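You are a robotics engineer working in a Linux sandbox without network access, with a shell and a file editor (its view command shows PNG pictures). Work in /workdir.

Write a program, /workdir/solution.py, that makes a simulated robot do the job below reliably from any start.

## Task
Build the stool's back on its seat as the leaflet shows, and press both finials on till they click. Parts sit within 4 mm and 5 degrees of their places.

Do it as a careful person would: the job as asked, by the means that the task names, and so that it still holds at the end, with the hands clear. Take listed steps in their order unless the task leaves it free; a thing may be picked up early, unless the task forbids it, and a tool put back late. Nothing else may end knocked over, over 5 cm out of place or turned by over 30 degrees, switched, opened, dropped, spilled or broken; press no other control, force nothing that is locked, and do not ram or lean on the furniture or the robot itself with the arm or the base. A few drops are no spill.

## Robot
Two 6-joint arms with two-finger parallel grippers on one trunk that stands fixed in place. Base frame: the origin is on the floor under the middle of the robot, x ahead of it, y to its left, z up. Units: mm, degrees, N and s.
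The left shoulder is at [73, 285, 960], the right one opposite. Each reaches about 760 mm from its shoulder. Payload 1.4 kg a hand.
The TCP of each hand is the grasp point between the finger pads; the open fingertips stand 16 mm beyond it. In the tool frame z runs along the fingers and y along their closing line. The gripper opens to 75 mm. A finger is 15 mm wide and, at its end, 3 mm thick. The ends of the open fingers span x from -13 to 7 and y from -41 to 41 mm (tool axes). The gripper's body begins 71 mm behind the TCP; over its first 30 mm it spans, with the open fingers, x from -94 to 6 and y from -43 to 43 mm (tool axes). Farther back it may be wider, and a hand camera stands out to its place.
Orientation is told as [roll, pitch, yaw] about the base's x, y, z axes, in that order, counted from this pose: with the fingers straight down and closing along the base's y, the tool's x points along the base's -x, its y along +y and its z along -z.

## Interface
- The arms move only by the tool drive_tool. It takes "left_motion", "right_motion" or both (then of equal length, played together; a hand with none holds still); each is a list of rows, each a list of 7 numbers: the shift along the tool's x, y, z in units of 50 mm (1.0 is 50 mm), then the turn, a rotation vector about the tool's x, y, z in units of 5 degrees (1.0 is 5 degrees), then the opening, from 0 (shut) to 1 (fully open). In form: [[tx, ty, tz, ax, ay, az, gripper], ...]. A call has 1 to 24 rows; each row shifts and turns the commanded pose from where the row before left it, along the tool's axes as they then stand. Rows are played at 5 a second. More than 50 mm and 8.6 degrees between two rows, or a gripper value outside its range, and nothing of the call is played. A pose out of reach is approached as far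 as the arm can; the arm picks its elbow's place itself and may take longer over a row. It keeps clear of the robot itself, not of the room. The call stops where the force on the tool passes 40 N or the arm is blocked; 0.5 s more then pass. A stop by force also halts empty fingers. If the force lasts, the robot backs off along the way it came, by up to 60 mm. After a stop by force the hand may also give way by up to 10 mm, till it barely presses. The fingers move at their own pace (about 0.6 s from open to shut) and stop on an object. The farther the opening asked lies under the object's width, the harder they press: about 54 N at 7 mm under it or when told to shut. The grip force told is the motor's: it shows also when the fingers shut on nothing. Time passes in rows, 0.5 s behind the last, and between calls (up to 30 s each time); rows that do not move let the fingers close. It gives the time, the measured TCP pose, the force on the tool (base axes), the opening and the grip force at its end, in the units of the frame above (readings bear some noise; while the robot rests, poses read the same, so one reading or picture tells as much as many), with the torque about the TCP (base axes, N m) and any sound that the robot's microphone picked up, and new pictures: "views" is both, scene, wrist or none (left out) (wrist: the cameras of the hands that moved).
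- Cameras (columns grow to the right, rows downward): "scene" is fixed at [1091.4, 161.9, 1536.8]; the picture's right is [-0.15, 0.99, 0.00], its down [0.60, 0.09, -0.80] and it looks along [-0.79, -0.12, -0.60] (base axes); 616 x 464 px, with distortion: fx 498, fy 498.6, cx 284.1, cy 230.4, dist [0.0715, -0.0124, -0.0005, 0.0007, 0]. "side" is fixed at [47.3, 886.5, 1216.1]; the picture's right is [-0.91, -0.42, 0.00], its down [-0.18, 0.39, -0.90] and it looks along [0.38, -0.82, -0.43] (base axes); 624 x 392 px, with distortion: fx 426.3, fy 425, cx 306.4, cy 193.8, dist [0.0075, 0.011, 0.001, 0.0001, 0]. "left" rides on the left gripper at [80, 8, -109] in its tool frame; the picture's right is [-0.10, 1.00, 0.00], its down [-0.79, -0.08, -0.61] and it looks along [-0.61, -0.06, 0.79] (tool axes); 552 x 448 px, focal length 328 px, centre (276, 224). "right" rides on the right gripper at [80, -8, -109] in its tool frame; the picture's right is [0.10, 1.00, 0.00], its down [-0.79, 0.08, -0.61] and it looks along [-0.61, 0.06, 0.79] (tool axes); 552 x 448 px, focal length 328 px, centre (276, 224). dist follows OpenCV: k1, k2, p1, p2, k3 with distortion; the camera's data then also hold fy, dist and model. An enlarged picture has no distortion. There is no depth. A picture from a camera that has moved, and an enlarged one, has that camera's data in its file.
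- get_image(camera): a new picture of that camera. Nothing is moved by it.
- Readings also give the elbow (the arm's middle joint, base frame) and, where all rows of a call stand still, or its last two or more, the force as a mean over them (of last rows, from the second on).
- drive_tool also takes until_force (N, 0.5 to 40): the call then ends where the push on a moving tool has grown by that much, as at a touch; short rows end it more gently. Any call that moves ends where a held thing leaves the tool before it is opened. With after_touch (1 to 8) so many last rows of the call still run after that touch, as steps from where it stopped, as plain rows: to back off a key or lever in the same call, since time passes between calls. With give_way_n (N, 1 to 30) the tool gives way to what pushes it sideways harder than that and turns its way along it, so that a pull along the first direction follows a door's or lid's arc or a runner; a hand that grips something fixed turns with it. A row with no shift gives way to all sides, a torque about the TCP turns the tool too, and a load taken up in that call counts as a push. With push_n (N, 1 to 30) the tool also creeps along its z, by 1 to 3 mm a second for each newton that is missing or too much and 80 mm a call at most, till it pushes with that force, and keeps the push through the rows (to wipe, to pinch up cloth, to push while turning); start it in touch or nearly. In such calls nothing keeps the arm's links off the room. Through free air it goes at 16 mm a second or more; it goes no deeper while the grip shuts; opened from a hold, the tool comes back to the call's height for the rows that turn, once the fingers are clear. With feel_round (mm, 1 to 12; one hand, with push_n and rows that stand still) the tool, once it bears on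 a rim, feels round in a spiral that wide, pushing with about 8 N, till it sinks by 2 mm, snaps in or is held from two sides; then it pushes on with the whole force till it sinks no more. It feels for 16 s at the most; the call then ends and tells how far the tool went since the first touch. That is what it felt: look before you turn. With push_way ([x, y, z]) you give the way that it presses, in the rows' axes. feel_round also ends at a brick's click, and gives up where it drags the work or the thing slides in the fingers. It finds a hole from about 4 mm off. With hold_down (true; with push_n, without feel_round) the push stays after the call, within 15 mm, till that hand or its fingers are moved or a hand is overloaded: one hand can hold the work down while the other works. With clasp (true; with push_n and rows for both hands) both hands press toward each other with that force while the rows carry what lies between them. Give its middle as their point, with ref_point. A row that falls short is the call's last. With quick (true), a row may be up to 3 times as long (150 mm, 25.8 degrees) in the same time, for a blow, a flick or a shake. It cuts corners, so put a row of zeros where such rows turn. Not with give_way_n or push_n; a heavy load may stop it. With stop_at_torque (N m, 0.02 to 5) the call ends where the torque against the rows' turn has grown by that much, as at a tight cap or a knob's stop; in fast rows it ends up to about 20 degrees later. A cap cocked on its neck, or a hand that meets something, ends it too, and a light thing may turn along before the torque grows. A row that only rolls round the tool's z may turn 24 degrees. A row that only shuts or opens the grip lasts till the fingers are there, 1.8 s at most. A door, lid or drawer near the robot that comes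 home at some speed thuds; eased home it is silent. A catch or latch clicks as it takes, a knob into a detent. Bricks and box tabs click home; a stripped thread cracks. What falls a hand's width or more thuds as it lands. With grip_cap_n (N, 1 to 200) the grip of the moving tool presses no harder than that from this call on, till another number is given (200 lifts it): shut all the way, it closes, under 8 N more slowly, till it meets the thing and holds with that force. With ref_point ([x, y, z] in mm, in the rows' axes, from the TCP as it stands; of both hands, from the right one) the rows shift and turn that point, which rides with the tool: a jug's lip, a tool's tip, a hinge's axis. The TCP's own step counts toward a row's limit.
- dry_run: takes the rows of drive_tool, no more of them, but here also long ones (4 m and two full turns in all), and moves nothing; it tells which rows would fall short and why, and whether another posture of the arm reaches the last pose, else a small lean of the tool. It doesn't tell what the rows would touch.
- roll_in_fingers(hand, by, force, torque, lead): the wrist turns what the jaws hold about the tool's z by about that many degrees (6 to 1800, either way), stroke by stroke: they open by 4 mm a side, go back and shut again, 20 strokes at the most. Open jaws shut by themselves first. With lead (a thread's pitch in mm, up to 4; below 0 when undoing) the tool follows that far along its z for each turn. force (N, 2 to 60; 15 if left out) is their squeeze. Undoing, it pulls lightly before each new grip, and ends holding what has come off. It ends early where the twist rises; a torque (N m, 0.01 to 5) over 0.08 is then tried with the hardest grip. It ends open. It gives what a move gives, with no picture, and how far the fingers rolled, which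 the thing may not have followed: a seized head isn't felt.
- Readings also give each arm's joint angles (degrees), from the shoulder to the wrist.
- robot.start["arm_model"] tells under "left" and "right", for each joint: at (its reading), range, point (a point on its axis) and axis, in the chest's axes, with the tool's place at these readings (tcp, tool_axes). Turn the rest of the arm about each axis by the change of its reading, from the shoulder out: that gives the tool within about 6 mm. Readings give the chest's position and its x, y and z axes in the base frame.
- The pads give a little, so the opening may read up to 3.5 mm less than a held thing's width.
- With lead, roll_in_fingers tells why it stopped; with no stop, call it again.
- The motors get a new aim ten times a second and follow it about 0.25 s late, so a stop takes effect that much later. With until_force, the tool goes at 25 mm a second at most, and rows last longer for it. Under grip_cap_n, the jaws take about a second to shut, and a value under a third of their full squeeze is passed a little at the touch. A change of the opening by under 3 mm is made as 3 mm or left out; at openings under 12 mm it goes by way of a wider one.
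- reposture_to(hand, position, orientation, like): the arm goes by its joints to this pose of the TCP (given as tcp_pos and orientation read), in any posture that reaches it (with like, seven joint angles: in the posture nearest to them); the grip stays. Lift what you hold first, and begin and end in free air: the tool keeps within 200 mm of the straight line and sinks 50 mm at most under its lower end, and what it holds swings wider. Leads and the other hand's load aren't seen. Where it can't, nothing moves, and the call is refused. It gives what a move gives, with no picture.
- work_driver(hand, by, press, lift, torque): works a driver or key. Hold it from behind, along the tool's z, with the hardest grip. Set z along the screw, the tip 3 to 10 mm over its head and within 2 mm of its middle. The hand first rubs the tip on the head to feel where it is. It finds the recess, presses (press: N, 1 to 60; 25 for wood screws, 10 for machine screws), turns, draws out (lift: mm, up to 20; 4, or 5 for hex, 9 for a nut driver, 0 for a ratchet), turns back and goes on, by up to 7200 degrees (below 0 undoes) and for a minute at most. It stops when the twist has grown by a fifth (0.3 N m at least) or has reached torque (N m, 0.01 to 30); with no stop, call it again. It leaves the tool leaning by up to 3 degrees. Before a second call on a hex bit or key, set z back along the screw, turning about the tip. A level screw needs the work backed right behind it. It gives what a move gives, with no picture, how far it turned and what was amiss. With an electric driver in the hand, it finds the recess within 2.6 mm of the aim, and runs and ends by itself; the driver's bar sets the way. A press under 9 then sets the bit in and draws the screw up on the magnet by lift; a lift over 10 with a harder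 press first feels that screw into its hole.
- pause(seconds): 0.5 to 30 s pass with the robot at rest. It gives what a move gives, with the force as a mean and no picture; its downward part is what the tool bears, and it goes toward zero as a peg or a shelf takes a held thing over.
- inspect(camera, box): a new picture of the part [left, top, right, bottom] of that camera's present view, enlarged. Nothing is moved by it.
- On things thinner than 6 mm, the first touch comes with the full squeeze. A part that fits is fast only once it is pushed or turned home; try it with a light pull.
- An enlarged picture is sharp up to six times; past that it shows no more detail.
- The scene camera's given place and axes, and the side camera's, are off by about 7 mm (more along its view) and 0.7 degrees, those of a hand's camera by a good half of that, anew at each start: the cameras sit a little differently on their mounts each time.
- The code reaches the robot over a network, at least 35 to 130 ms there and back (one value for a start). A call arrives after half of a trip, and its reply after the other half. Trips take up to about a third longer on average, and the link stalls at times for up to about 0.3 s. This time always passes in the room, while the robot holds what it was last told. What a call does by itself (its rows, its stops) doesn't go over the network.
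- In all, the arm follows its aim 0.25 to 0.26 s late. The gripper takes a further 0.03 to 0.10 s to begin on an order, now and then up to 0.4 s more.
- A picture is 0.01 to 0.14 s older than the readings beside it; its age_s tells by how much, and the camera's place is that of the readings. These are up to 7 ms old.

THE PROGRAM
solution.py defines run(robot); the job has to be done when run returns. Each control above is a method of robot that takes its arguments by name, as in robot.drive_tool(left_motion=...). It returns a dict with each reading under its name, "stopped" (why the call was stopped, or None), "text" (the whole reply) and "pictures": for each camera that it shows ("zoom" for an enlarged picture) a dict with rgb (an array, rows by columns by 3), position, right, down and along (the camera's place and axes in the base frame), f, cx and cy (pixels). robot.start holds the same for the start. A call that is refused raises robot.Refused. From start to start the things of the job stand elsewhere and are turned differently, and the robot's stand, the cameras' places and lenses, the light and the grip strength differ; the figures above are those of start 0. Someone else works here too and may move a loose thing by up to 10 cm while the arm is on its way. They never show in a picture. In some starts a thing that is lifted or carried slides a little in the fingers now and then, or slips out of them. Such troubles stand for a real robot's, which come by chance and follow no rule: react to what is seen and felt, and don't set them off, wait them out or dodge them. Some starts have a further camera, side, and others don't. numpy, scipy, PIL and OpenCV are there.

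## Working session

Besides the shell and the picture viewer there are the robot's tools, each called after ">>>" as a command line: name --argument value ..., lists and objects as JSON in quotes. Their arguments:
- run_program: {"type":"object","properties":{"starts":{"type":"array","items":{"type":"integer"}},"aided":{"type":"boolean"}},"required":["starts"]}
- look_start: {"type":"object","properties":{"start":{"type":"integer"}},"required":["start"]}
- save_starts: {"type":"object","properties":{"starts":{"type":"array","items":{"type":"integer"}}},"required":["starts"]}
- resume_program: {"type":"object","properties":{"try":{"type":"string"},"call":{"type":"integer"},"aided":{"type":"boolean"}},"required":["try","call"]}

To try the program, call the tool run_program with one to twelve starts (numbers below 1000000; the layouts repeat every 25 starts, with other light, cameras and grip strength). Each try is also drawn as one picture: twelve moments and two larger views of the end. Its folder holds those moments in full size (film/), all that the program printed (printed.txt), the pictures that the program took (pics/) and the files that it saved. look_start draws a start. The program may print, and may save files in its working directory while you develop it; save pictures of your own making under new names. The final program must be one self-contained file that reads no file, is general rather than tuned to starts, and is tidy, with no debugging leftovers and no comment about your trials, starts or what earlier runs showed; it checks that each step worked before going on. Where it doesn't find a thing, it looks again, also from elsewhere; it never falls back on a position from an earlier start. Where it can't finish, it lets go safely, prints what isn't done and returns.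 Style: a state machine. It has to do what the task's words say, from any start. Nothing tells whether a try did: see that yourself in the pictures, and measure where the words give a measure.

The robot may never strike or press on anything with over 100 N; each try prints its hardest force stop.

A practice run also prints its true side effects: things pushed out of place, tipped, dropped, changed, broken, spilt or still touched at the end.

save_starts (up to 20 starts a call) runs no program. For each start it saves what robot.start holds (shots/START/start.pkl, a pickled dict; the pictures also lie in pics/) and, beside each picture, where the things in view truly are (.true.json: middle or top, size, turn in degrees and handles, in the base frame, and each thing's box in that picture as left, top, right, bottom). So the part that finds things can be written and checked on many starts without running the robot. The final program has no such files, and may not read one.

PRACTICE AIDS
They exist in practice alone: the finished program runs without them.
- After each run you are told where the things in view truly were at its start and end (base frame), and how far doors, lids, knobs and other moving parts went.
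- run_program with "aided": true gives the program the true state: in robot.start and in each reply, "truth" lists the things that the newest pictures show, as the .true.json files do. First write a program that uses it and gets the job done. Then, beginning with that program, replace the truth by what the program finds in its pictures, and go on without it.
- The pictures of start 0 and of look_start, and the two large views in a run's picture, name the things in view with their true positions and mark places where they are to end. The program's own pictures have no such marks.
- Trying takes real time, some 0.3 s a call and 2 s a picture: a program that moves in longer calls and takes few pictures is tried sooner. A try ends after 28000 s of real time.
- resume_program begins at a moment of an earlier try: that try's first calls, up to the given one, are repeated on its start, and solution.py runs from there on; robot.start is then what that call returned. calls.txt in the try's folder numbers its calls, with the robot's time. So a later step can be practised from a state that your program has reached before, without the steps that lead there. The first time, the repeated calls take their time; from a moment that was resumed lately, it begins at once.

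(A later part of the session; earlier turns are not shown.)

View /workdir/tmp/a.png

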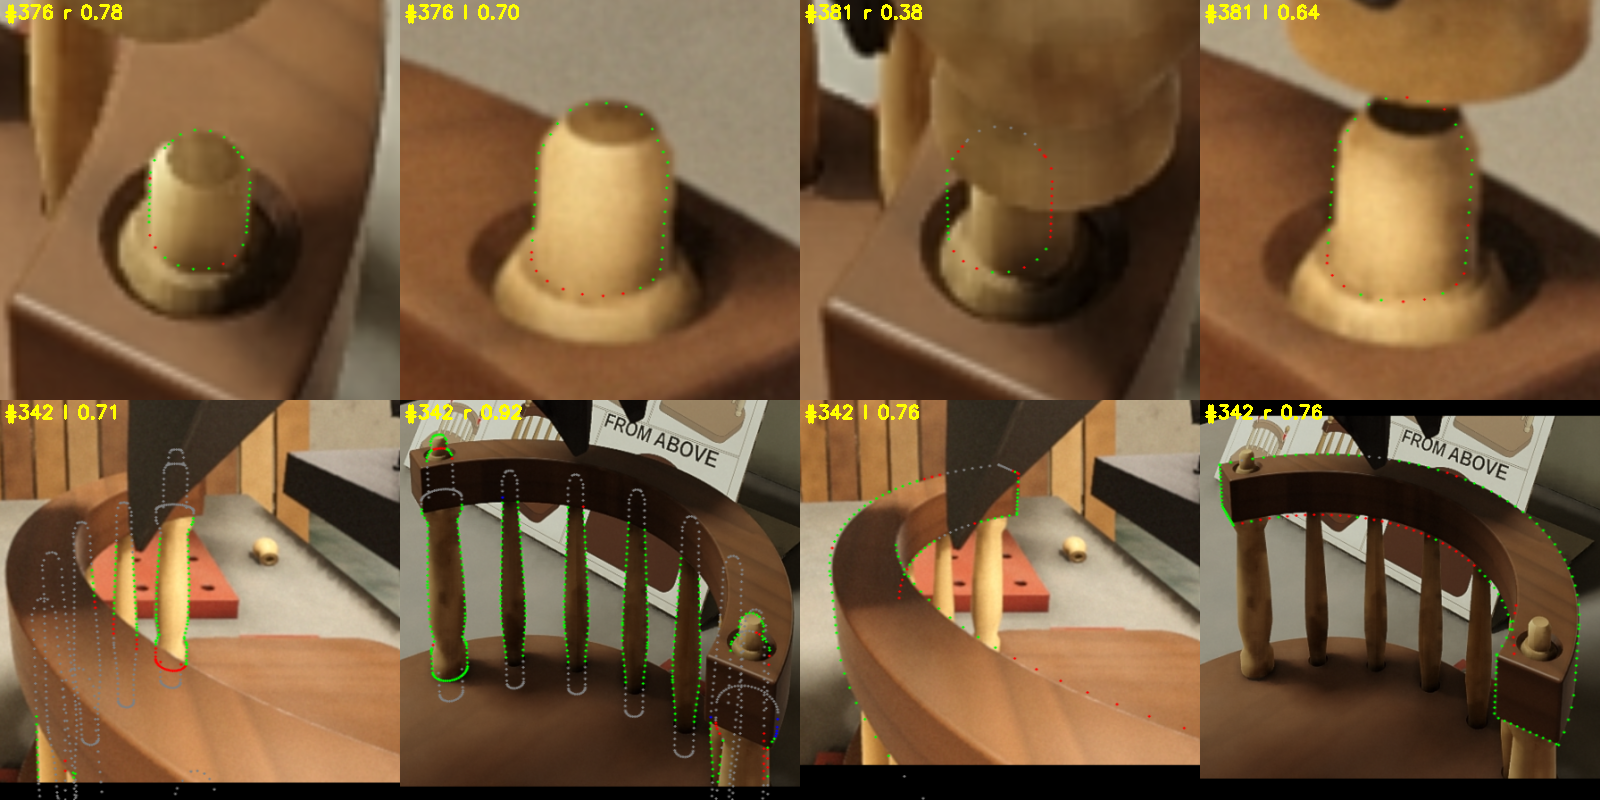

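```bash
cd /workdir && wc -l src/*.py && cat src/a_arm.py
```

```text
  495 src/a_arm.py
  225 src/b_see.py
  318 src/c_parts.py
  158 src/d_bench.py
  117 src/dbg.py
  139 src/e_plan.py
  395 src/f_job.py
 1847 total
"""Builds the stool's back: six spindles, two posts, the rail and two finials.

Places are in the seat's frame (mm, degrees): the origin is the middle of the arc of holes, on the
seat's top, and x points to the arc's crown. The holes also serve as the pattern on which each arm
learns how far its readings are off. Parts are found by fitting their outlines to the pictures of
the two hand cameras.
"""

from collections import Counter
from contextlib import suppress

import cv2
import numpy as np
from scipy.spatial.distance import cdist
from scipy.spatial.transform import Rotation


class Trouble(Exception):
    """A step did not work; the state machine decides what follows."""


# ---------------------------------------------------------------------------------------- geometry

UP = np.array([0.0, 0.0, 1.0])
CHANCE = np.random.default_rng(1)


def norm(vectors):
    return np.linalg.norm(vectors, axis=-1)


def unit(vectors):
    return vectors / (norm(vectors)[..., None] + 1e-12)


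def heading(degrees):
    angle = np.radians(degrees)
    return np.stack([np.cos(angle), np.sin(angle), 0 * angle], -1)


def bearing(vectors):
    return np.degrees(np.arctan2(vectors[..., 1], vectors[..., 0]))


def wrap(degrees):
    return (degrees + 180) % 360 - 180


def frame(origin=(0, 0, 0), turn=(0, 0, 0), axes=None):
    """4 x 4 poses from origins and either rotation vectors or axes (columns)."""
    if axes is None:
        turn = np.asarray(turn, float)
        axes = Rotation.from_rotvec(np.radians(turn.reshape(-1, 3))).as_matrix().reshape(turn.shape + (3,))
    origin = np.asarray(origin, float)
    pose = np.zeros(np.broadcast_shapes(origin.shape[:-1], axes.shape[:-2]) + (4, 4))
    pose[..., :3, :3], pose[..., :3, 3], pose[..., 3, 3] = axes, origin, 1
    return pose


def place(pose):
    return pose[..., :3, 3]


def turn_of(pose):
    return Rotation.from_matrix(pose[..., :3, :3]).as_rotvec(degrees=True)


def inverse(pose):
    return np.linalg.inv(pose)


def apply(pose, points):
    return points @ np.swapaxes(pose[..., :3, :3], -1, -2) + place(pose)[..., None, :]


def at(pose, point):
    return pose[..., :3, :3] @ np.asarray(point, float) + place(pose)


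def lean(pose):
    return np.degrees(np.arccos(np.clip(pose[..., 2, 2], -1, 1)))


def spun(yaw):
    return frame(turn=np.multiply.outer(yaw, UP))


def hand_pose(point, yaw, tilt):
    """The fingers point down, raised by tilt toward the heading yaw."""
    return frame(point) @ spun(yaw) @ frame(turn=np.multiply.outer(180 - np.asarray(tilt), [0, 1, 0]))


def moved_balls(pose, balls):
    """Balls are rows of x, y, z and radius."""
    centres = apply(pose, balls[:, :3])
    return np.concatenate([centres, np.broadcast_to(balls[:, 3:], centres.shape[:-1] + (1,))], -1)


# -------------------------------------------------------------------------------------------- arms

JOINT_LOW = np.array([-148.0, -88, 17, -88, 2, -118])
JOINT_HIGH = np.array([173.0, 118, 175, 88, 178, 118])
FRICTION = np.array([0.22, 1.25, 0.65, 0.75, 0.55, 0.55])  # how far a sliding joint trails its aim
LEAST_SLIDE = np.array([0.55, 0.8, 0.8, 0.8, 0.9, 0.9])   # a way that surely takes up a joint's play
STIFFNESS = np.array([24.0, 24, 24, 3, 3, 3])              # N mm for a degree, a degree
FULL_OPENING = 75.0
BACK_OFF = 50.0                                            # how far from a grasp the hand takes its last look
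TABLE = -28.0
FINGERTIP = np.array([6.0, 0.0, 15.5])                    # the corner that the hand's camera sees
SHOULDERS = {"left": np.array([60.0, 300, 960]), "right": np.array([60.0, -300, 960])}
FIRST_LOOK = np.array([430.0, 50, 770])                   # the middle of the bench, in the base frame

# An arm's errors: joint zeros, its place, the camera's shift and turn, sag and play of the joints.
ZERO, SHIFT, LENS_SHIFT, LENS_TURN, SAG, PLAY = (slice(*ends) for ends in
                                                 [(0, 6), (6, 9), (9, 12), (12, 15), (15, 18), (18, 24)])
ERROR_SPREAD = np.r_[[2.0] * 6, [18.0] * 3, [4.0] * 3, [0.45] * 3, 0.6, 0.6, 0.3, [0.08] * 6]
VIEW_SPREAD = np.r_[[0.08] * 6, [0.4] * 3, np.zeros(15)]  # what changes from picture to picture
USUAL_PLAY = -np.array([0.1, 0.05, 0.0, 0.05, 0.1, 0.1])

FINGER_SHAPE = np.array([  # x, z and thickness, in the tool's frame
    [3, 13, 4], [-3, 13, 4], [-9, 7, 4], [3, 2, 5], [-15, -3, 5], [2, -12, 7], [-10, -15, 7], [-24, -17, 7],
    [0, -28, 12], [-18, -32, 12], [-35, -32, 11], [-2, -45, 17], [-25, -50, 17], [-50, -50, 15],
    [-4, -61, 21], [-30, -62, 21], [-55, -62, 21], [-78, -63, 18]], float)
PALM_BALLS = np.array([[x, y, -87, 18] for x in (-78, -44, -10) for y in (-30, 0, 30)]
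                      + [[-44, 0, -125, 32], [-44, 0, -160, 36], [-85, 0, -175, 40]], float)


def hand_balls(opening, lens=(80, 0, -109)):
    """The hand and its camera as balls in the tool's frame; the two fingers come first, row by row."""
    x, z, thickness = np.repeat(FINGER_SHAPE, 2, 0).T
    y = (opening + thickness) / 2 * np.tile([1, -1], len(FINGER_SHAPE))
    camera = np.add(lens, [3, 0, -4])
    stalk = [np.r_[camera + share * (np.array([-14, 0, -140]) - camera), 7] for share in (0.3, 0.55)]
    return np.vstack([np.c_[x, y, z, thickness / 2], PALM_BALLS, np.r_[camera, 17], *stalk])


def chain(side, joints):
    """The tool's pose and the shoulder, elbow and wrist, measured from the arm's foot."""
    q = np.moveaxis(np.radians(joints), -1, 0)[..., None]
    out = heading(joints[..., 0] * side)
    across = np.cross(UP, out)

    def pitched(angle):
        return np.sin(angle) * out + np.cos(angle) * UP

    shoulder = 20 * out
    elbow = shoulder + 264 * pitched(q[1])
    wrist = elbow + 245 * pitched(q[1] + q[2]) + 60 * pitched(q[1] + q[2] - np.pi / 2)
    pitch = q[1] + q[2] + q[3]
    under = pitched(pitch + np.pi / 2)
    z = np.sin(q[4]) * pitched(pitch) + side * np.cos(q[4]) * across
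    x = np.cos(q[5]) * under + side * np.sin(q[5]) * np.cross(z, under)
    tcp = wrist + 74 * pitched(pitch) + 166.3 * z + 44 * x
    return frame(tcp, axes=np.stack([x, np.cross(z, x), z], -1)), (shoulder, elbow, wrist)


def unchain(side, pose):
    """Joint angles for poses measured from the arm's foot; NaN where they are out of reach."""
    x, z = pose[..., :3, 0], pose[..., :3, 2]
    knuckle = place(pose) - 166.3 * z - 44 * x
    out = heading(bearing(knuckle))
    pitch = np.arctan2((z * out).sum(-1), z[..., 2]) % (2 * np.pi)
    reach = (knuckle * out).sum(-1) - 20 - 74 * np.sin(pitch)
    rise = knuckle[..., 2] - 74 * np.cos(pitch)
    forearm = np.hypot(245, 60)
    with np.errstate(invalid="ignore"):
        bend = np.arccos((reach ** 2 + rise ** 2 - 264 ** 2 - forearm ** 2) / (2 * 264 * forearm))
    lift = np.arctan2(reach, rise) - np.arctan2(forearm * np.sin(bend), 264 + forearm * np.cos(bend))
    elbow = bend + np.arctan2(60, 245)
    under = np.cos(pitch)[..., None] * out - np.sin(pitch)[..., None] * UP
    swivel = np.arccos(np.clip(side * (z * np.cross(UP, out)).sum(-1), -1, 1))
    roll = np.arctan2((x * np.cross(z, under)).sum(-1), (x * under).sum(-1))
    swing = np.radians(bearing(out))
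    return np.degrees(np.stack([swing * side, lift, elbow, pitch - lift - elbow, swivel, roll * side], -1))


def room(joints):
    """Degrees left to the nearest joint limit; negative where the pose is out of reach."""
    return np.nan_to_num(np.minimum(joints - JOINT_LOW, JOINT_HIGH - joints).min(-1), nan=-99)


def weight_on(joints):
    """The share of their greatest load that the three pitching joints bear."""
    levers = np.sin(np.radians(np.cumsum(joints[..., 1:4], -1)))
    return levers @ np.array([[0.46, 0, 0], [0.4, 0.75, 0], [0.14, 0.25, 1]])


def read_pose(reply, name):
    axes = Rotation.from_euler("xyz", reply[name + "_orientation"], degrees=True).as_matrix()
    return frame(reply[name + "_tcp_pos"], axes=axes * [-1, 1, -1])


def picture_pose(picture):
    axes = np.array([picture["right"], picture["down"], picture["along"]]).T
    return frame(picture["position"], axes=Rotation.from_matrix(axes).as_matrix())


class Arm:
    """One arm: what it reads, how far that is off, and its motions, which are planned in joint angles."""

    def __init__(self, robot, name):
        self.robot, self.name = robot, name
        self.side = 1 if name == "right" else -1
        self.mount = inverse(read_pose(robot.start, name)) @ picture_pose(robot.start["pictures"][name])
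        self.expected = np.zeros(len(ERROR_SPREAD))
        self.expected[SHIFT], self.expected[PLAY] = SHOULDERS[name] - FIRST_LOOK, USUAL_PLAY
        self.spread = ERROR_SPREAD.copy()
        self.error, self.doubt = self.expected.copy(), np.diag(self.spread ** 2)
        self.sightings, self.white, self.learnt = [], np.ones(3), False
        self.play, self.bias = np.zeros(6), np.zeros(6)
        self.load = np.zeros((0, 4))
        self.joints, self.heard = None, ""
        self.read(robot.start)
        self.aim, self.opening = self.joints, min(self.width, FULL_OPENING)

    def read(self, reply):
        joints = self.joints_at(read_pose(reply, self.name))
        if np.isnan(joints).any():
            joints = np.delete(np.array(reply[self.name + "_joint angles"], float), 2)
        if self.joints is not None:
            self.play = np.clip(self.play + (joints - self.joints) / 0.15, -1, 1)
        self.joints, self.width, self.reply = joints, reply[self.name + "_width"], reply
        self.heard += str(reply.get("heard") or "")

    def joints_at(self, reading):
        return unchain(self.side, frame(-SHOULDERS[self.name]) @ reading)

    def true_joints(self, joints, play, error):
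        sag = np.insert(weight_on(joints) * error[..., SAG], [0, 3, 3], 0, -1)
        return joints + error[..., ZERO] + sag + play * error[..., PLAY]

    def pose_at(self, joints, play=0, error=None):
        """The tool's true pose at these readings."""
        error = self.error if error is None else error
        return frame(error[..., SHIFT]) @ chain(self.side, self.true_joints(joints, play, error))[0]

    def lens(self, error=None):
        """The camera's true pose on the tool."""
        error = self.error if error is None else error
        return frame(turn=error[..., LENS_TURN]) @ frame(error[..., LENS_SHIFT]) @ self.mount

    @property
    def pose(self):
        return self.pose_at(self.joints, self.play)

    @property
    def foot(self):
        return self.error[SHIFT]

    @property
    def gape(self):
        return max(self.opening, self.width)

    @property
    def empty(self):
        return self.width < 5

    def solve(self, pose):
        """The readings at which the tool truly has this pose."""
        true = unchain(self.side, frame(-self.foot) @ pose)
        first = true - self.error[ZERO]
        return first + true - self.true_joints(first, 0, self.error)

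    def line(self, start, end, step=8.0):
        """Joint angles along a straight way between two poses."""
        turn = turn_of(end @ inverse(start))
        count = int(max(norm(place(end) - place(start)) / step, norm(turn) / 3)) + 2
        shares = np.linspace(0, 1, count)[:, None]
        axes = frame(turn=shares * turn)[:, :3, :3] @ start[:3, :3]
        return self.solve(frame(place(start) + shares * (place(end) - place(start)), axes=axes))

    def balls(self, joints, opening=None, laden=True):
        """The hand (fingers first), what it holds and the arm, as balls."""
        hand = hand_balls(self.gape if opening is None else opening, place(self.lens()))
        hand = np.vstack([hand, self.load]) if laden else hand
        pose, (shoulder, elbow, wrist) = chain(self.side, self.true_joints(joints, 0, self.error))
        links = np.stack([(shoulder + 2 * elbow) / 3] + [elbow + (wrist - elbow) * k / 5 for k in range(6)], -2)
        links = np.concatenate([links, np.full(links.shape[:-1] + (1,), 45.0)], -1)
        return np.concatenate([moved_balls(pose, hand), links], -2) + np.r_[self.foot, 0]

    def screen(self):
        """The hand as balls that cover all it hides from a camera."""
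        balls = self.balls(self.joints, laden=False)
        balls[:2 * len(FINGER_SHAPE), 3] += 4
        return balls

    def play_rows(self, aims, **options):
        """Sends joint aims, one a row, as the tool's own steps."""
        aims = np.clip(aims, JOINT_LOW + 0.5, JOINT_HIGH - 0.5)
        for first in range(0, len(aims), 24):
            part = aims[first:first + 24]
            poses = chain(self.side, np.vstack([self.aim, part]))[0]
            steps = inverse(poses[:-1]) @ poses[1:]
            rows = np.c_[place(steps) / 50, turn_of(steps) / 5, np.full(len(part), self.opening / FULL_OPENING)]
            self.read(self.robot.drive_tool(**{self.name + "_motion": rows.tolist()}, **options))
            self.aim = part[-1]
            if self.reply["stopped"]:
                self.aim = self.joints
                raise Trouble(f"the {self.name} arm was stopped: {self.reply['stopped']}")

    def paced(self, waypoints, speed):
        """Rows that pass the waypoints at up to speed (mm a row), easing in and out."""
        dense = np.vstack([np.linspace(a, b, 12) for a, b in zip(waypoints[:-1], waypoints[1:])])
        poses = chain(self.side, dense)[0]
        steps = inverse(poses[:-1]) @ poses[1:]
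        way = np.r_[0, np.cumsum(np.maximum(norm(place(steps)), 5.5 * norm(turn_of(steps))) + 1e-6)]
        count = int(way[-1] / speed) + 3
        paces = np.minimum(1, np.minimum(np.arange(count) + 1, count - np.arange(count)) / 3)
        marks = np.cumsum(paces) / paces.sum() * way[-1]
        return np.stack([np.interp(marks, way, column) for column in dense.T], -1)

    def drag(self, way):
        return self.bias + FRICTION * np.clip(way / 0.4, -1, 1)

    def sweep(self, waypoints, speed=38):
        """A quick move through free air."""
        ways = np.diff(np.vstack([self.joints, waypoints]), axis=0)
        rows = self.paced(np.vstack([self.aim, waypoints + self.bias + 0.6 * (self.drag(ways) - self.bias)]), speed)
        self.play_rows(rows)
        self.read(self.robot.pause(seconds=1.0))

    def glide(self, path, speed=10, **options):
        """A slow move that keeps close to its path, because the joints' friction is allowed for."""
        if room(path).min() < 1:
            raise Trouble(f"the {self.name} arm cannot reach along the way")
        rows = self.paced(path, speed)
        ahead = np.vstack([rows[1:], rows[-1:]]) - np.vstack([path[:1], rows[:-1]])
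        aims = rows + self.drag(ahead * len(rows) * 0.5)
        self.play_rows(np.vstack([self.paced(np.array([self.aim, aims[0]]), 30), aims[1:], aims[-1], aims[-1]]), **options)

    def glide_to(self, pose, speed=10, **options):
        self.glide(self.line(self.pose_at(self.joints), pose), speed, **options)

    def approach(self, pose, back, tolerance, points=((0, 0, 0),), tries=3):
        """Comes to a pose from the offset back with all joints sliding; again till the tool's points are in line."""
        goal, start, points = self.solve(pose), self.solve(frame(back) @ pose), np.array(points, float)
        if min(room(goal), room(start)) < 1:
            raise Trouble(f"the {self.name} arm cannot reach the place")
        way = np.where(goal - start > -0.3, 1, -1) * np.maximum(abs(goal - start), LEAST_SLIDE)
        for _ in range(tries):
            run_up = goal - way + self.drag(-way)
            slide = np.linspace(goal - way, goal, 7) + self.drag(way)
            self.play_rows(np.vstack([self.paced(np.array([self.aim, run_up]), 20), run_up, slide, slide[[-1, -1]]]))
            self.bias = self.bias + 0.5 * np.clip(goal - self.joints, -1.2, 1.2)
            misses = apply(self.pose_at(self.joints), points) - apply(pose, points)
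            if norm(misses - 0.7 * np.outer(misses @ unit(back), unit(back))).max() < tolerance:
                break

    def shift(self, way, speed=10):
        self.glide_to(frame(way) @ self.pose_at(self.joints), speed)

    def leave(self, ways, speed):
        """Moves straight by the first of these ways that is within reach."""
        pose = self.pose_at(self.joints)
        paths = [self.line(pose, frame(way) @ pose) for way in ways]
        self.glide(next((path for path in paths if room(path).min() >= 1), paths[0]), speed)

    def rise(self, height):
        self.leave([height * UP, 0.6 * height * UP, 0.3 * height * UP], 7)

    def back_off(self):
        self.leave([-BACK_OFF * self.pose[:3, 2], -0.6 * BACK_OFF * self.pose[:3, 2], BACK_OFF * UP], 12)

    def bend(self, joints, force):
        """How far the joints' aims must lie beyond these angles for the hand to push straight down with force."""
        heights = place(self.pose_at(joints + np.vstack([np.zeros(6), 0.1 * np.eye(6)])))[:, 2]
        return -force * (heights[1:] - heights[0]) / 0.1 / STIFFNESS

    def sink(self, pose, force, **options):
        """Lowers the hand to a pose against a drag that grows to force; unforeseen, that would bend it off its line."""
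        path = self.line(self.pose_at(self.joints), pose, 3)
        self.glide(path + np.outer(np.linspace(-0.35, 1, len(path)).clip(0), self.bend(path[-1], force)), 5, **options)

    def lean_on(self, rest, force):
        """Pushes down with force on what the hand touches at the joint angles rest."""
        bend = self.bend(rest, force)
        self.play_rows(self.paced(np.array([self.aim, rest + bend + self.drag(bend)]), 6))

    def grip(self, opening):
        self.opening = opening
        self.play_rows(np.tile(self.aim, (3, 1)), grip_cap_n=200)


# ------------------------------------------------------------------------------------ free space

def box(low, high, rounding=0.0):
    """An upright box between two corners, with rounded upright edges."""
    return np.array(low, np.float32), np.array(high, np.float32), rounding


def box_distance(points, boxes, reach=80.0):
    x, y, z = np.ascontiguousarray(points.reshape(-1, 3).T, np.float32)
    least = np.full(len(x), reach, np.float32)
    for low, high, rounding in boxes:
        near = np.flatnonzero((z < high[2] + reach) & (x > low[0] - reach) & (x < high[0] + reach)
                              & (y > low[1] - reach) & (y < high[1] + reach))
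        along, across, rise = (np.maximum(low[k] - way[near], way[near] - high[k]) for k, way in enumerate((x, y, z)))
        least[near] = np.minimum(least[near], outside(outside(along + rounding, across + rounding) - rounding, rise))
    return least.reshape(points.shape[:-1])


def outside(a, b):
    """The distance from a corner, given the distances from its two faces."""
    return np.sqrt(np.maximum(a, 0) ** 2 + np.maximum(b, 0) ** 2) + np.minimum(np.maximum(a, b), 0)


def ball_distance(points, groups, reach=80.0):
    flat = points.reshape(-1, 3)
    x, y, z = np.ascontiguousarray(flat.T, np.float32)
    least = np.full(len(flat), reach)
    for balls in groups:
        low, high = (balls[:, :3] - balls[:, 3:]).min(0) - reach, (balls[:, :3] + balls[:, 3:]).max(0) + reach
        near = np.flatnonzero((x > low[0]) & (x < high[0]) & (y > low[1]) & (y < high[1]) & (z > low[2]) & (z < high[2]))
        for some in np.array_split(near, len(near) // 30000 + 1):
            least[some] = np.minimum(least[some], (cdist(flat[some], balls[:, :3]) - balls[:, 3]).min(1))
    return least.reshape(points.shape[:-1])


class Space:
    """What stands in the arms' way, and ways round it."""

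    MARGIN = 28.0

    def __init__(self, arms):
        self.arms, self.boxes, self.things = arms, {}, {}

    def ground(self, points):
        """The height of the top on which something would lie at each point."""
        heights = np.full(points.shape[:-1], -np.inf)
        for low, high, rounding in self.boxes.values():
            if high[2] <= 0:
                over = box_distance(points * [1, 1, 0] + high * UP, [(low, high, rounding)]) <= 0
                heights = np.where(over, np.maximum(heights, high[2]), heights)
        return heights

    def in_sight(self, eye, points, screens, ignore=()):
        """Whether nothing lies between the eye and each point; screens are further groups of balls."""
        ways = eye[..., None, :] - points
        marks = np.minimum(np.r_[2, 6, np.arange(11, 130, 5), np.arange(130, 400, 12)], norm(ways)[..., None] - 30)
        samples = points[..., None, :] + marks[..., None] * unit(ways)[..., None, :]
        boxes = [each for name, each in self.boxes.items() if not name.startswith("unseen")]
        things = [balls * [1, 1, 1, 0.8] for name, balls in self.things.items() if name not in ignore]
        return ((box_distance(samples, boxes, 1.0).min(-1) > -1)
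                & (ball_distance(samples[..., 2:, :], screens + things, 1.0).min(-1) > 0))

    def gap(self, balls, ignore=()):
        """For each set of balls that lies on a top, its distance from what stands beside it."""
        things = [thing for name, thing in self.things.items() if name not in ignore]
        boxes = [each for name, each in self.boxes.items() if name not in ("table", "unseen left", "unseen right")]
        to_boxes = box_distance(balls[..., :3], boxes)
        to_boxes[self.ground(balls[..., :3]) > TABLE] = np.inf
        return (np.minimum(to_boxes, ball_distance(balls[..., :3], things)) - balls[..., 3]).min(-1)

    def clearance(self, arm, joints, opening=None, ignore=(), laden=True):
        """For each set of joint angles, the gap between the arm and what is nearest."""
        balls = arm.balls(joints, opening, laden)
        plinth = box(*(arm.foot - SHOULDERS[arm.name] + np.array([[-200, -480, 0], [145, 480, 895]])))
        boxes = [plinth] + [each for name, each in self.boxes.items() if name not in ignore]
        groups = [other.balls(other.joints) + [0, 0, 0, 8] for other in self.arms
                  if other is not arm and other.name not in ignore]
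        groups += [thing for name, thing in self.things.items() if name not in ignore]
        to_boxes = box_distance(balls[..., :3], boxes) - balls[..., 3]
        to_boxes[..., :10] *= 3  # the fingertips may come close to a top
        return np.minimum(to_boxes, ball_distance(balls[..., :3], groups) - balls[..., 3]).min(-1)

    def route(self, arm, goal):
        """Waypoints to the goal: straight if that is clear, else the shortest clear detour."""
        ends = np.array([arm.joints, goal])
        poses, end_gaps = arm.pose_at(ends), self.clearance(arm, ends)

        def slack(vias):
            joints = arm.paced(np.vstack([ends[0], *vias, goal]), 22)
            from_ends = norm(place(arm.pose_at(joints))[:, None] - place(poses))
            need = np.minimum((end_gaps - 3 + 0.15 * from_ends).min(1), self.MARGIN)
            return (self.clearance(arm, joints) - need).min()

        def length(vias):
            return (norm(np.diff(np.vstack([ends[0], *vias, goal]), axis=0) * [8, 8, 6, 3, 3, 1.5])).sum()

        detours = [np.zeros((0, 6))]
        for scale in (20, 40, 70, 100, 140, 180, 230):
            for _ in range(30):
                shifts = scale * (CHANCE.normal(size=(2, 3)) * 0.35 + UP * CHANCE.uniform(0, 1.4, (2, 1)))
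                shifts += unit(arm.foot - place(poses)) * scale * CHANCE.uniform(0, 1.2, (2, 1))
                vias = arm.solve(frame(shifts) @ poses)
                vias = vias[(room(vias) > 4) & (CHANCE.random(2) < 0.85)]
                detours += [vias] if len(vias) else []
        best = -np.inf, None
        for vias in sorted(detours, key=length):
            best = max(best, (slack(vias), vias), key=lambda pair: pair[0])
            if best[0] >= 0:
                break
        if best[0] < -0.4 * self.MARGIN:
            raise Trouble(f"the {arm.name} arm finds no clear way")
        return np.vstack([best[1], goal])
```

```bash
cd /workdir && cat src/b_see.py
```

```text
# ---------------------------------------------------------------------------------------- pictures

HOLE_ANGLES = (np.arange(8) - 3.5) * 19.571
HOLES = 132.0 * heading(HOLE_ANGLES)
HOLE_RADII = np.array([9.0] + [6.3] * 6 + [9.0])
HOLE_SHADOWS = HOLES - 0.6 * UP   # the dark disc of a hole lies a little under its rim
FOCAL, PICTURE = 328.5, np.array([552, 448])
HUES = {"pale": (32, 62, 80, 88), "brown": (22, 31, 52, 64), "red": (-20, -10, 25, 32)}  # rising, full, fading


def eye_pose(eye, target, roll, above):
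    """A hand camera's pose that shows the target in the part of the picture that the fingers leave free."""
    along = unit(target - eye)
    right = unit(np.cross(UP, along))
    axes = np.stack([right, np.cross(along, right), along], -1)
    return frame(eye, axes=axes) @ spun(roll) @ frame(turn=np.multiply.outer(above, [-1, 0, 0]))


def rays(camera, points):
    """Where points lie in a camera's view, as tangents."""
    local = (points - place(camera)[..., None, :]) @ camera[..., :3, :3]
    return local[..., :2] / np.maximum(local[..., 2:], 1.0)


def hue_and_strength(rgb):
    logs = np.log(rgb + 4)
    a, b = logs[..., 0] - logs[..., 1], logs[..., 1] - logs[..., 2]
    return np.degrees(np.arctan2(b, a)), np.hypot(a, b)


class View:
    """A picture of a hand camera, with the readings at which it was taken."""

    def __init__(self, arm, picture, space, ignore=()):
        self.arm, self.play, self.space, self.ignore = arm, arm.play, space, ignore
        self.screens = [each.screen() for each in space.arms]
        self.joints = arm.joints_at(picture_pose(picture) @ inverse(arm.mount))
        if np.isnan(self.joints).any():
            self.joints = arm.joints
        self.rgb = np.asarray(picture["rgb"])
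        self.focal, self.centre = picture["f"], np.array([picture["cx"], picture["cy"]]) - 0.5
        self.jitter, self.correction = np.zeros(len(ERROR_SPREAD)), np.eye(4)
        self.layers = {}

    @property
    def camera(self):
        tool = self.arm.pose_at(self.joints, self.play, self.arm.error + self.jitter)
        return self.correction @ tool @ self.arm.lens()

    def pixels(self, points):
        return rays(self.camera, points) * self.focal + self.centre

    def frames(self, points):
        pixels = self.pixels(points)
        return ((pixels > 2) & (pixels < np.subtract(self.rgb.shape[1::-1], 3))).all(-1)

    def shows(self, points):
        return self.frames(points) & self.space.in_sight(place(self.camera), points, self.screens, self.ignore)

    def sample(self, image, pixels):
        count = pixels.size // 2
        grid = np.zeros((count // 512 + 1, 512, 2), np.float32)
        grid.reshape(-1, 2)[:count] = pixels.reshape(-1, 2)
        values = cv2.remap(image, grid, None, cv2.INTER_LINEAR, borderMode=cv2.BORDER_CONSTANT)
        return values.reshape((-1,) + image.shape[2:])[:count].reshape(pixels.shape[:-1] + image.shape[2:])

    def layer(self, tint):
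        """The picture's colours, and as a fourth channel how well they fit wood or paint of this tint."""
        if tint not in self.layers:
            rgb = cv2.GaussianBlur(self.rgb.astype(np.float32), (0, 0), 0.7) / self.arm.white.astype(np.float32)
            hues, strength = hue_and_strength(rgb)
            hues = np.where(self.rgb[..., 0] > 248, np.minimum(hues, 72), hues)
            likeness = np.interp(hues, HUES[tint], [0, 1, 1, 0]) * np.interp(strength, [0.17, 0.28], [0, 1])
            likeness *= np.interp(rgb[..., 0] - rgb[..., 2], [8, 18], [0, 1])
            self.layers[tint] = np.dstack([rgb, likeness]).astype(np.float32)
        return self.layers[tint]

    def plan(self, image, low, high, height, step):
        """A level plane as the picture shows it, and the points of that plane."""
        x, y = np.meshgrid(np.arange(low[0], high[0], step), np.arange(low[1], high[1], step), indexing="ij")
        points = np.stack([x, y, np.full(x.shape, height)], -1)
        return self.sample(image, self.pixels(points)), points

    def dark_discs(self, low, high, step=0.5):
        """Points of the seat's plane at which a round hole shows."""
        red = self.rgb[..., 0].astype(np.float32)
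        red = cv2.GaussianBlur(red, (0, 0), 0.5 * max(1, self.focal / FOCAL))
        plan, points = self.plan(red + 1, low, high, HOLE_SHADOWS[0, 2], step)
        found = []
        for radius in np.unique(HOLE_RADII):
            half = int((radius + 3.5) / step)
            distance = np.hypot(*np.mgrid[-half:half + 1, -half:half + 1]) * step
            disc = np.clip((distance - radius) / 1.5 + 0.5, 0, 1).astype(np.float32)
            match = cv2.matchTemplate(plan, disc, cv2.TM_CCOEFF_NORMED)
            for i, j in np.argwhere((match > 0.8) & (match == cv2.dilate(match, np.ones((9, 9)))))[:200]:
                patch, peak = plan[i:i + 2 * half + 1, j:j + 2 * half + 1], match[i - 1:i + 2, j - 1:j + 2]
                rim = patch[disc == 1]
                if peak.size < 9 or patch.min() < 0.5 or patch[disc == 0].mean() > 0.62 * rim.mean() or rim.mean() < 25:
                    continue
                slope = np.array([peak[2, 1] - peak[0, 1], peak[1, 2] - peak[1, 0], 0]) / 2
                bend = 2 * peak[1, 1] - np.array([peak[2, 1] + peak[0, 1], peak[1, 2] + peak[1, 0], 0]) + 1e-6
                found.append((peak[1, 1], points[i + half, j + half] + step * slope / bend))
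        discs = []
        for _, point in sorted(found, key=lambda pair: -pair[0]):
            discs += [point] if all(norm(point - other) > 10 for other in discs) else []
        return np.array(discs).reshape(-1, 3)


# ------------------------------------------------------------------------------------- calibration

class Sighting:
    """The holes that one view showed; it outlives the picture."""

    def __init__(self, view):
        self.joints, self.play = view.joints, view.play
        self.holes, self.seen = np.arange(8), np.zeros((8, 2))
        self.noise = 0.25 / view.focal + 0.12 / norm(HOLES - place(view.camera))

    def linear(self, arm):
        """The holes' predicted rays, their slopes by the arm's errors, and their own scatter."""
        errors = arm.error + np.vstack([np.zeros(len(arm.error)), 0.01 * np.eye(len(arm.error))])
        cameras = arm.pose_at(self.joints, self.play, errors) @ arm.lens(errors)
        predicted = rays(cameras, HOLE_SHADOWS[self.holes]).reshape(len(errors), -1)
        slopes = (predicted[1:] - predicted[0]).T / 0.01
        scatter = slopes * VIEW_SPREAD ** 2 @ slopes.T + np.diag(np.repeat(self.noise[self.holes], 2) ** 2)
        return predicted[0], slopes, scatter


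def match_holes(predicted, covariance, seen):
    """Pairs holes with seen discs so that as many as possible agree with one another."""
    best = 0, {}
    for seed in [(hole, disc) for hole in range(len(predicted) // 2) for disc in range(len(seen))]:
        mean, spread, pairs, worth = predicted, covariance, {}, 0
        while len(pairs) < len(predicted) // 2:
            blocks = np.array([spread[k:k + 2, k:k + 2] for k in range(0, len(mean), 2)]) + 1e-12 * np.eye(2)
            misses = seen - mean.reshape(-1, 1, 2)
            costs = np.einsum("hdi,hij,hdj->hd", misses, np.linalg.inv(blocks), misses)
            costs[list(pairs)], costs[:, list(pairs.values())] = np.inf, np.inf
            doubt = costs + np.linalg.slogdet(blocks)[1][:, None]
            hole, disc = np.unravel_index(np.where(costs < 16, doubt, np.inf).argmin(), costs.shape) if pairs else seed
            if not costs[hole, disc] < 16:
                break
            gain = spread[:, 2 * hole:2 * hole + 2] @ np.linalg.inv(blocks[hole])
            mean, spread = mean + gain @ misses[hole, disc], spread - gain @ spread[2 * hole:2 * hole + 2]
            pairs[hole], worth = disc, worth + 17 - costs[hole, disc]
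        best = max(best, (worth, pairs), key=lambda pair: pair[0])
    return best[1]


def calibrate(arm, rounds=2):
    """Fits the arm's errors to all of its sightings."""
    for _ in range(rounds):
        knowledge, pull = np.diag(arm.spread ** -2.0), (arm.expected - arm.error) / arm.spread ** 2
        for sighting in arm.sightings:
            predicted, slopes, scatter = sighting.linear(arm)
            weighted = np.linalg.solve(scatter, slopes).T
            knowledge, pull = knowledge + weighted @ slopes, pull + weighted @ (sighting.seen.ravel() - predicted)
        arm.doubt = np.linalg.inv(knowledge)
        arm.error = arm.error + arm.doubt @ pull


def register(view, holes=range(8), least=2):
    """Ties a view to the open holes that it shows, and returns their numbers."""
    arm, sighting = view.arm, Sighting(view)
    reach = 25 if len(arm.sightings) > 2 else 90
    seen = rays(view.camera, view.dark_discs(HOLES.min(0) - reach, HOLES.max(0) + reach))
    sighting.holes = np.array(holes, int)
    if min(len(seen), len(sighting.holes)) < least:
        return []
    predicted, slopes, scatter = sighting.linear(arm)
    rough = 3 if arm.sightings else 30
    pairs = match_holes(predicted, 2 * slopes @ arm.doubt @ slopes.T + rough * scatter, seen)
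    if len(pairs) < least:
        return []
    sighting.holes, sighting.seen = sighting.holes[list(pairs)], seen[list(pairs.values())]
    arm.sightings.append(sighting)
    calibrate(arm, 1 if len(arm.sightings) > 5 else 3)
    predicted, slopes, scatter = sighting.linear(arm)
    view.jitter = VIEW_SPREAD ** 2 * (slopes.T @ np.linalg.solve(scatter, sighting.seen.ravel() - predicted))
    return list(sighting.holes)


def find_arc(view):
    """The shift and turn of the arc of holes in a view whose frame is still a guess, or None."""
    discs = view.dark_discs((-260, -380), (420, 380), step=1.0)
    best = 0, None
    for yaw in range(-40, 41, 4):
        pattern = apply(spun(yaw), HOLES)
        for shift in (discs[:, None] - pattern).reshape(-1, 3):
            misses = norm((pattern + shift)[:, None] - discs).min(1)
            best = max(best, (np.exp(-(misses / 20) ** 2).sum() - abs(yaw) / 60, frame(shift) @ spun(yaw)),
                       key=lambda pair: pair[0])
    return best[1] if best[0] > 5.5 else None


def find_fingertips(views):
    """The camera's shift on the tool, from views of the open fingertips in front of the seat; or None."""
    arm = views[0].arm
    warmth = np.max([view.rgb / arm.white @ [1, 0, -1] for view in views], 0).astype(np.float32)
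    warmth = cv2.GaussianBlur(warmth, (0, 0), 0.6)
    tips = FINGERTIP + np.outer([-1, 1], [0, arm.width / 2 + 1.5, 0])
    sights = []
    for left, top in (rays(arm.mount, tips) * FOCAL + views[0].centre - [28, 32]).astype(int):
        patch = cv2.resize(warmth[top:top + 64, left:left + 56], None, fx=4, fy=4, interpolation=cv2.INTER_CUBIC)
        dark = patch < (np.median(patch[:40]) + np.percentile(patch[150:], 12)) / 2
        count, labels = cv2.connectedComponents(dark.astype(np.uint8))
        finger = dark & (labels == np.bincount(labels[-1][dark[-1]], minlength=count).argmax())
        row = finger.any(1).argmax()
        if not 0 < row < 215 or not 11 < finger[row + 40].sum() / 4 < 21:
            return None
        pixel = [left + (np.nonzero(finger[row + 4:row + 16])[1].mean() + 0.5) / 4 - 0.5, top + row / 4 - 0.5]
        sights.append(arm.mount[:3, :3] @ np.r_[(pixel - views[0].centre) / FOCAL, 1])
    sights = np.array(sights)
    depths, misfit = np.linalg.lstsq(np.c_[-sights[0], sights[1]], tips[1] - tips[0], rcond=None)[:2]
    return (tips - sights * depths[:, None]).mean(0) - place(arm.mount) if misfit[0] < 6 else None


def table_white(views):
    """The colour of the grey table top beside the seat, scaled to a mean of one."""
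    ring = np.concatenate([radius * heading(np.arange(-100, 101, 3)) + TABLE * UP for radius in (195, 215, 235)])
    colours = np.vstack([view.sample(view.rgb, view.pixels(ring[None]))[0] for view in views]).astype(float)
    colours = colours[(colours.min(1) > 50) & (colours.max(1) < 250) & (hue_and_strength(colours)[1] < 0.38)]
    return np.median(colours / colours.mean(1, keepdims=True), 0) if len(colours) > 20 else np.ones(3)
```

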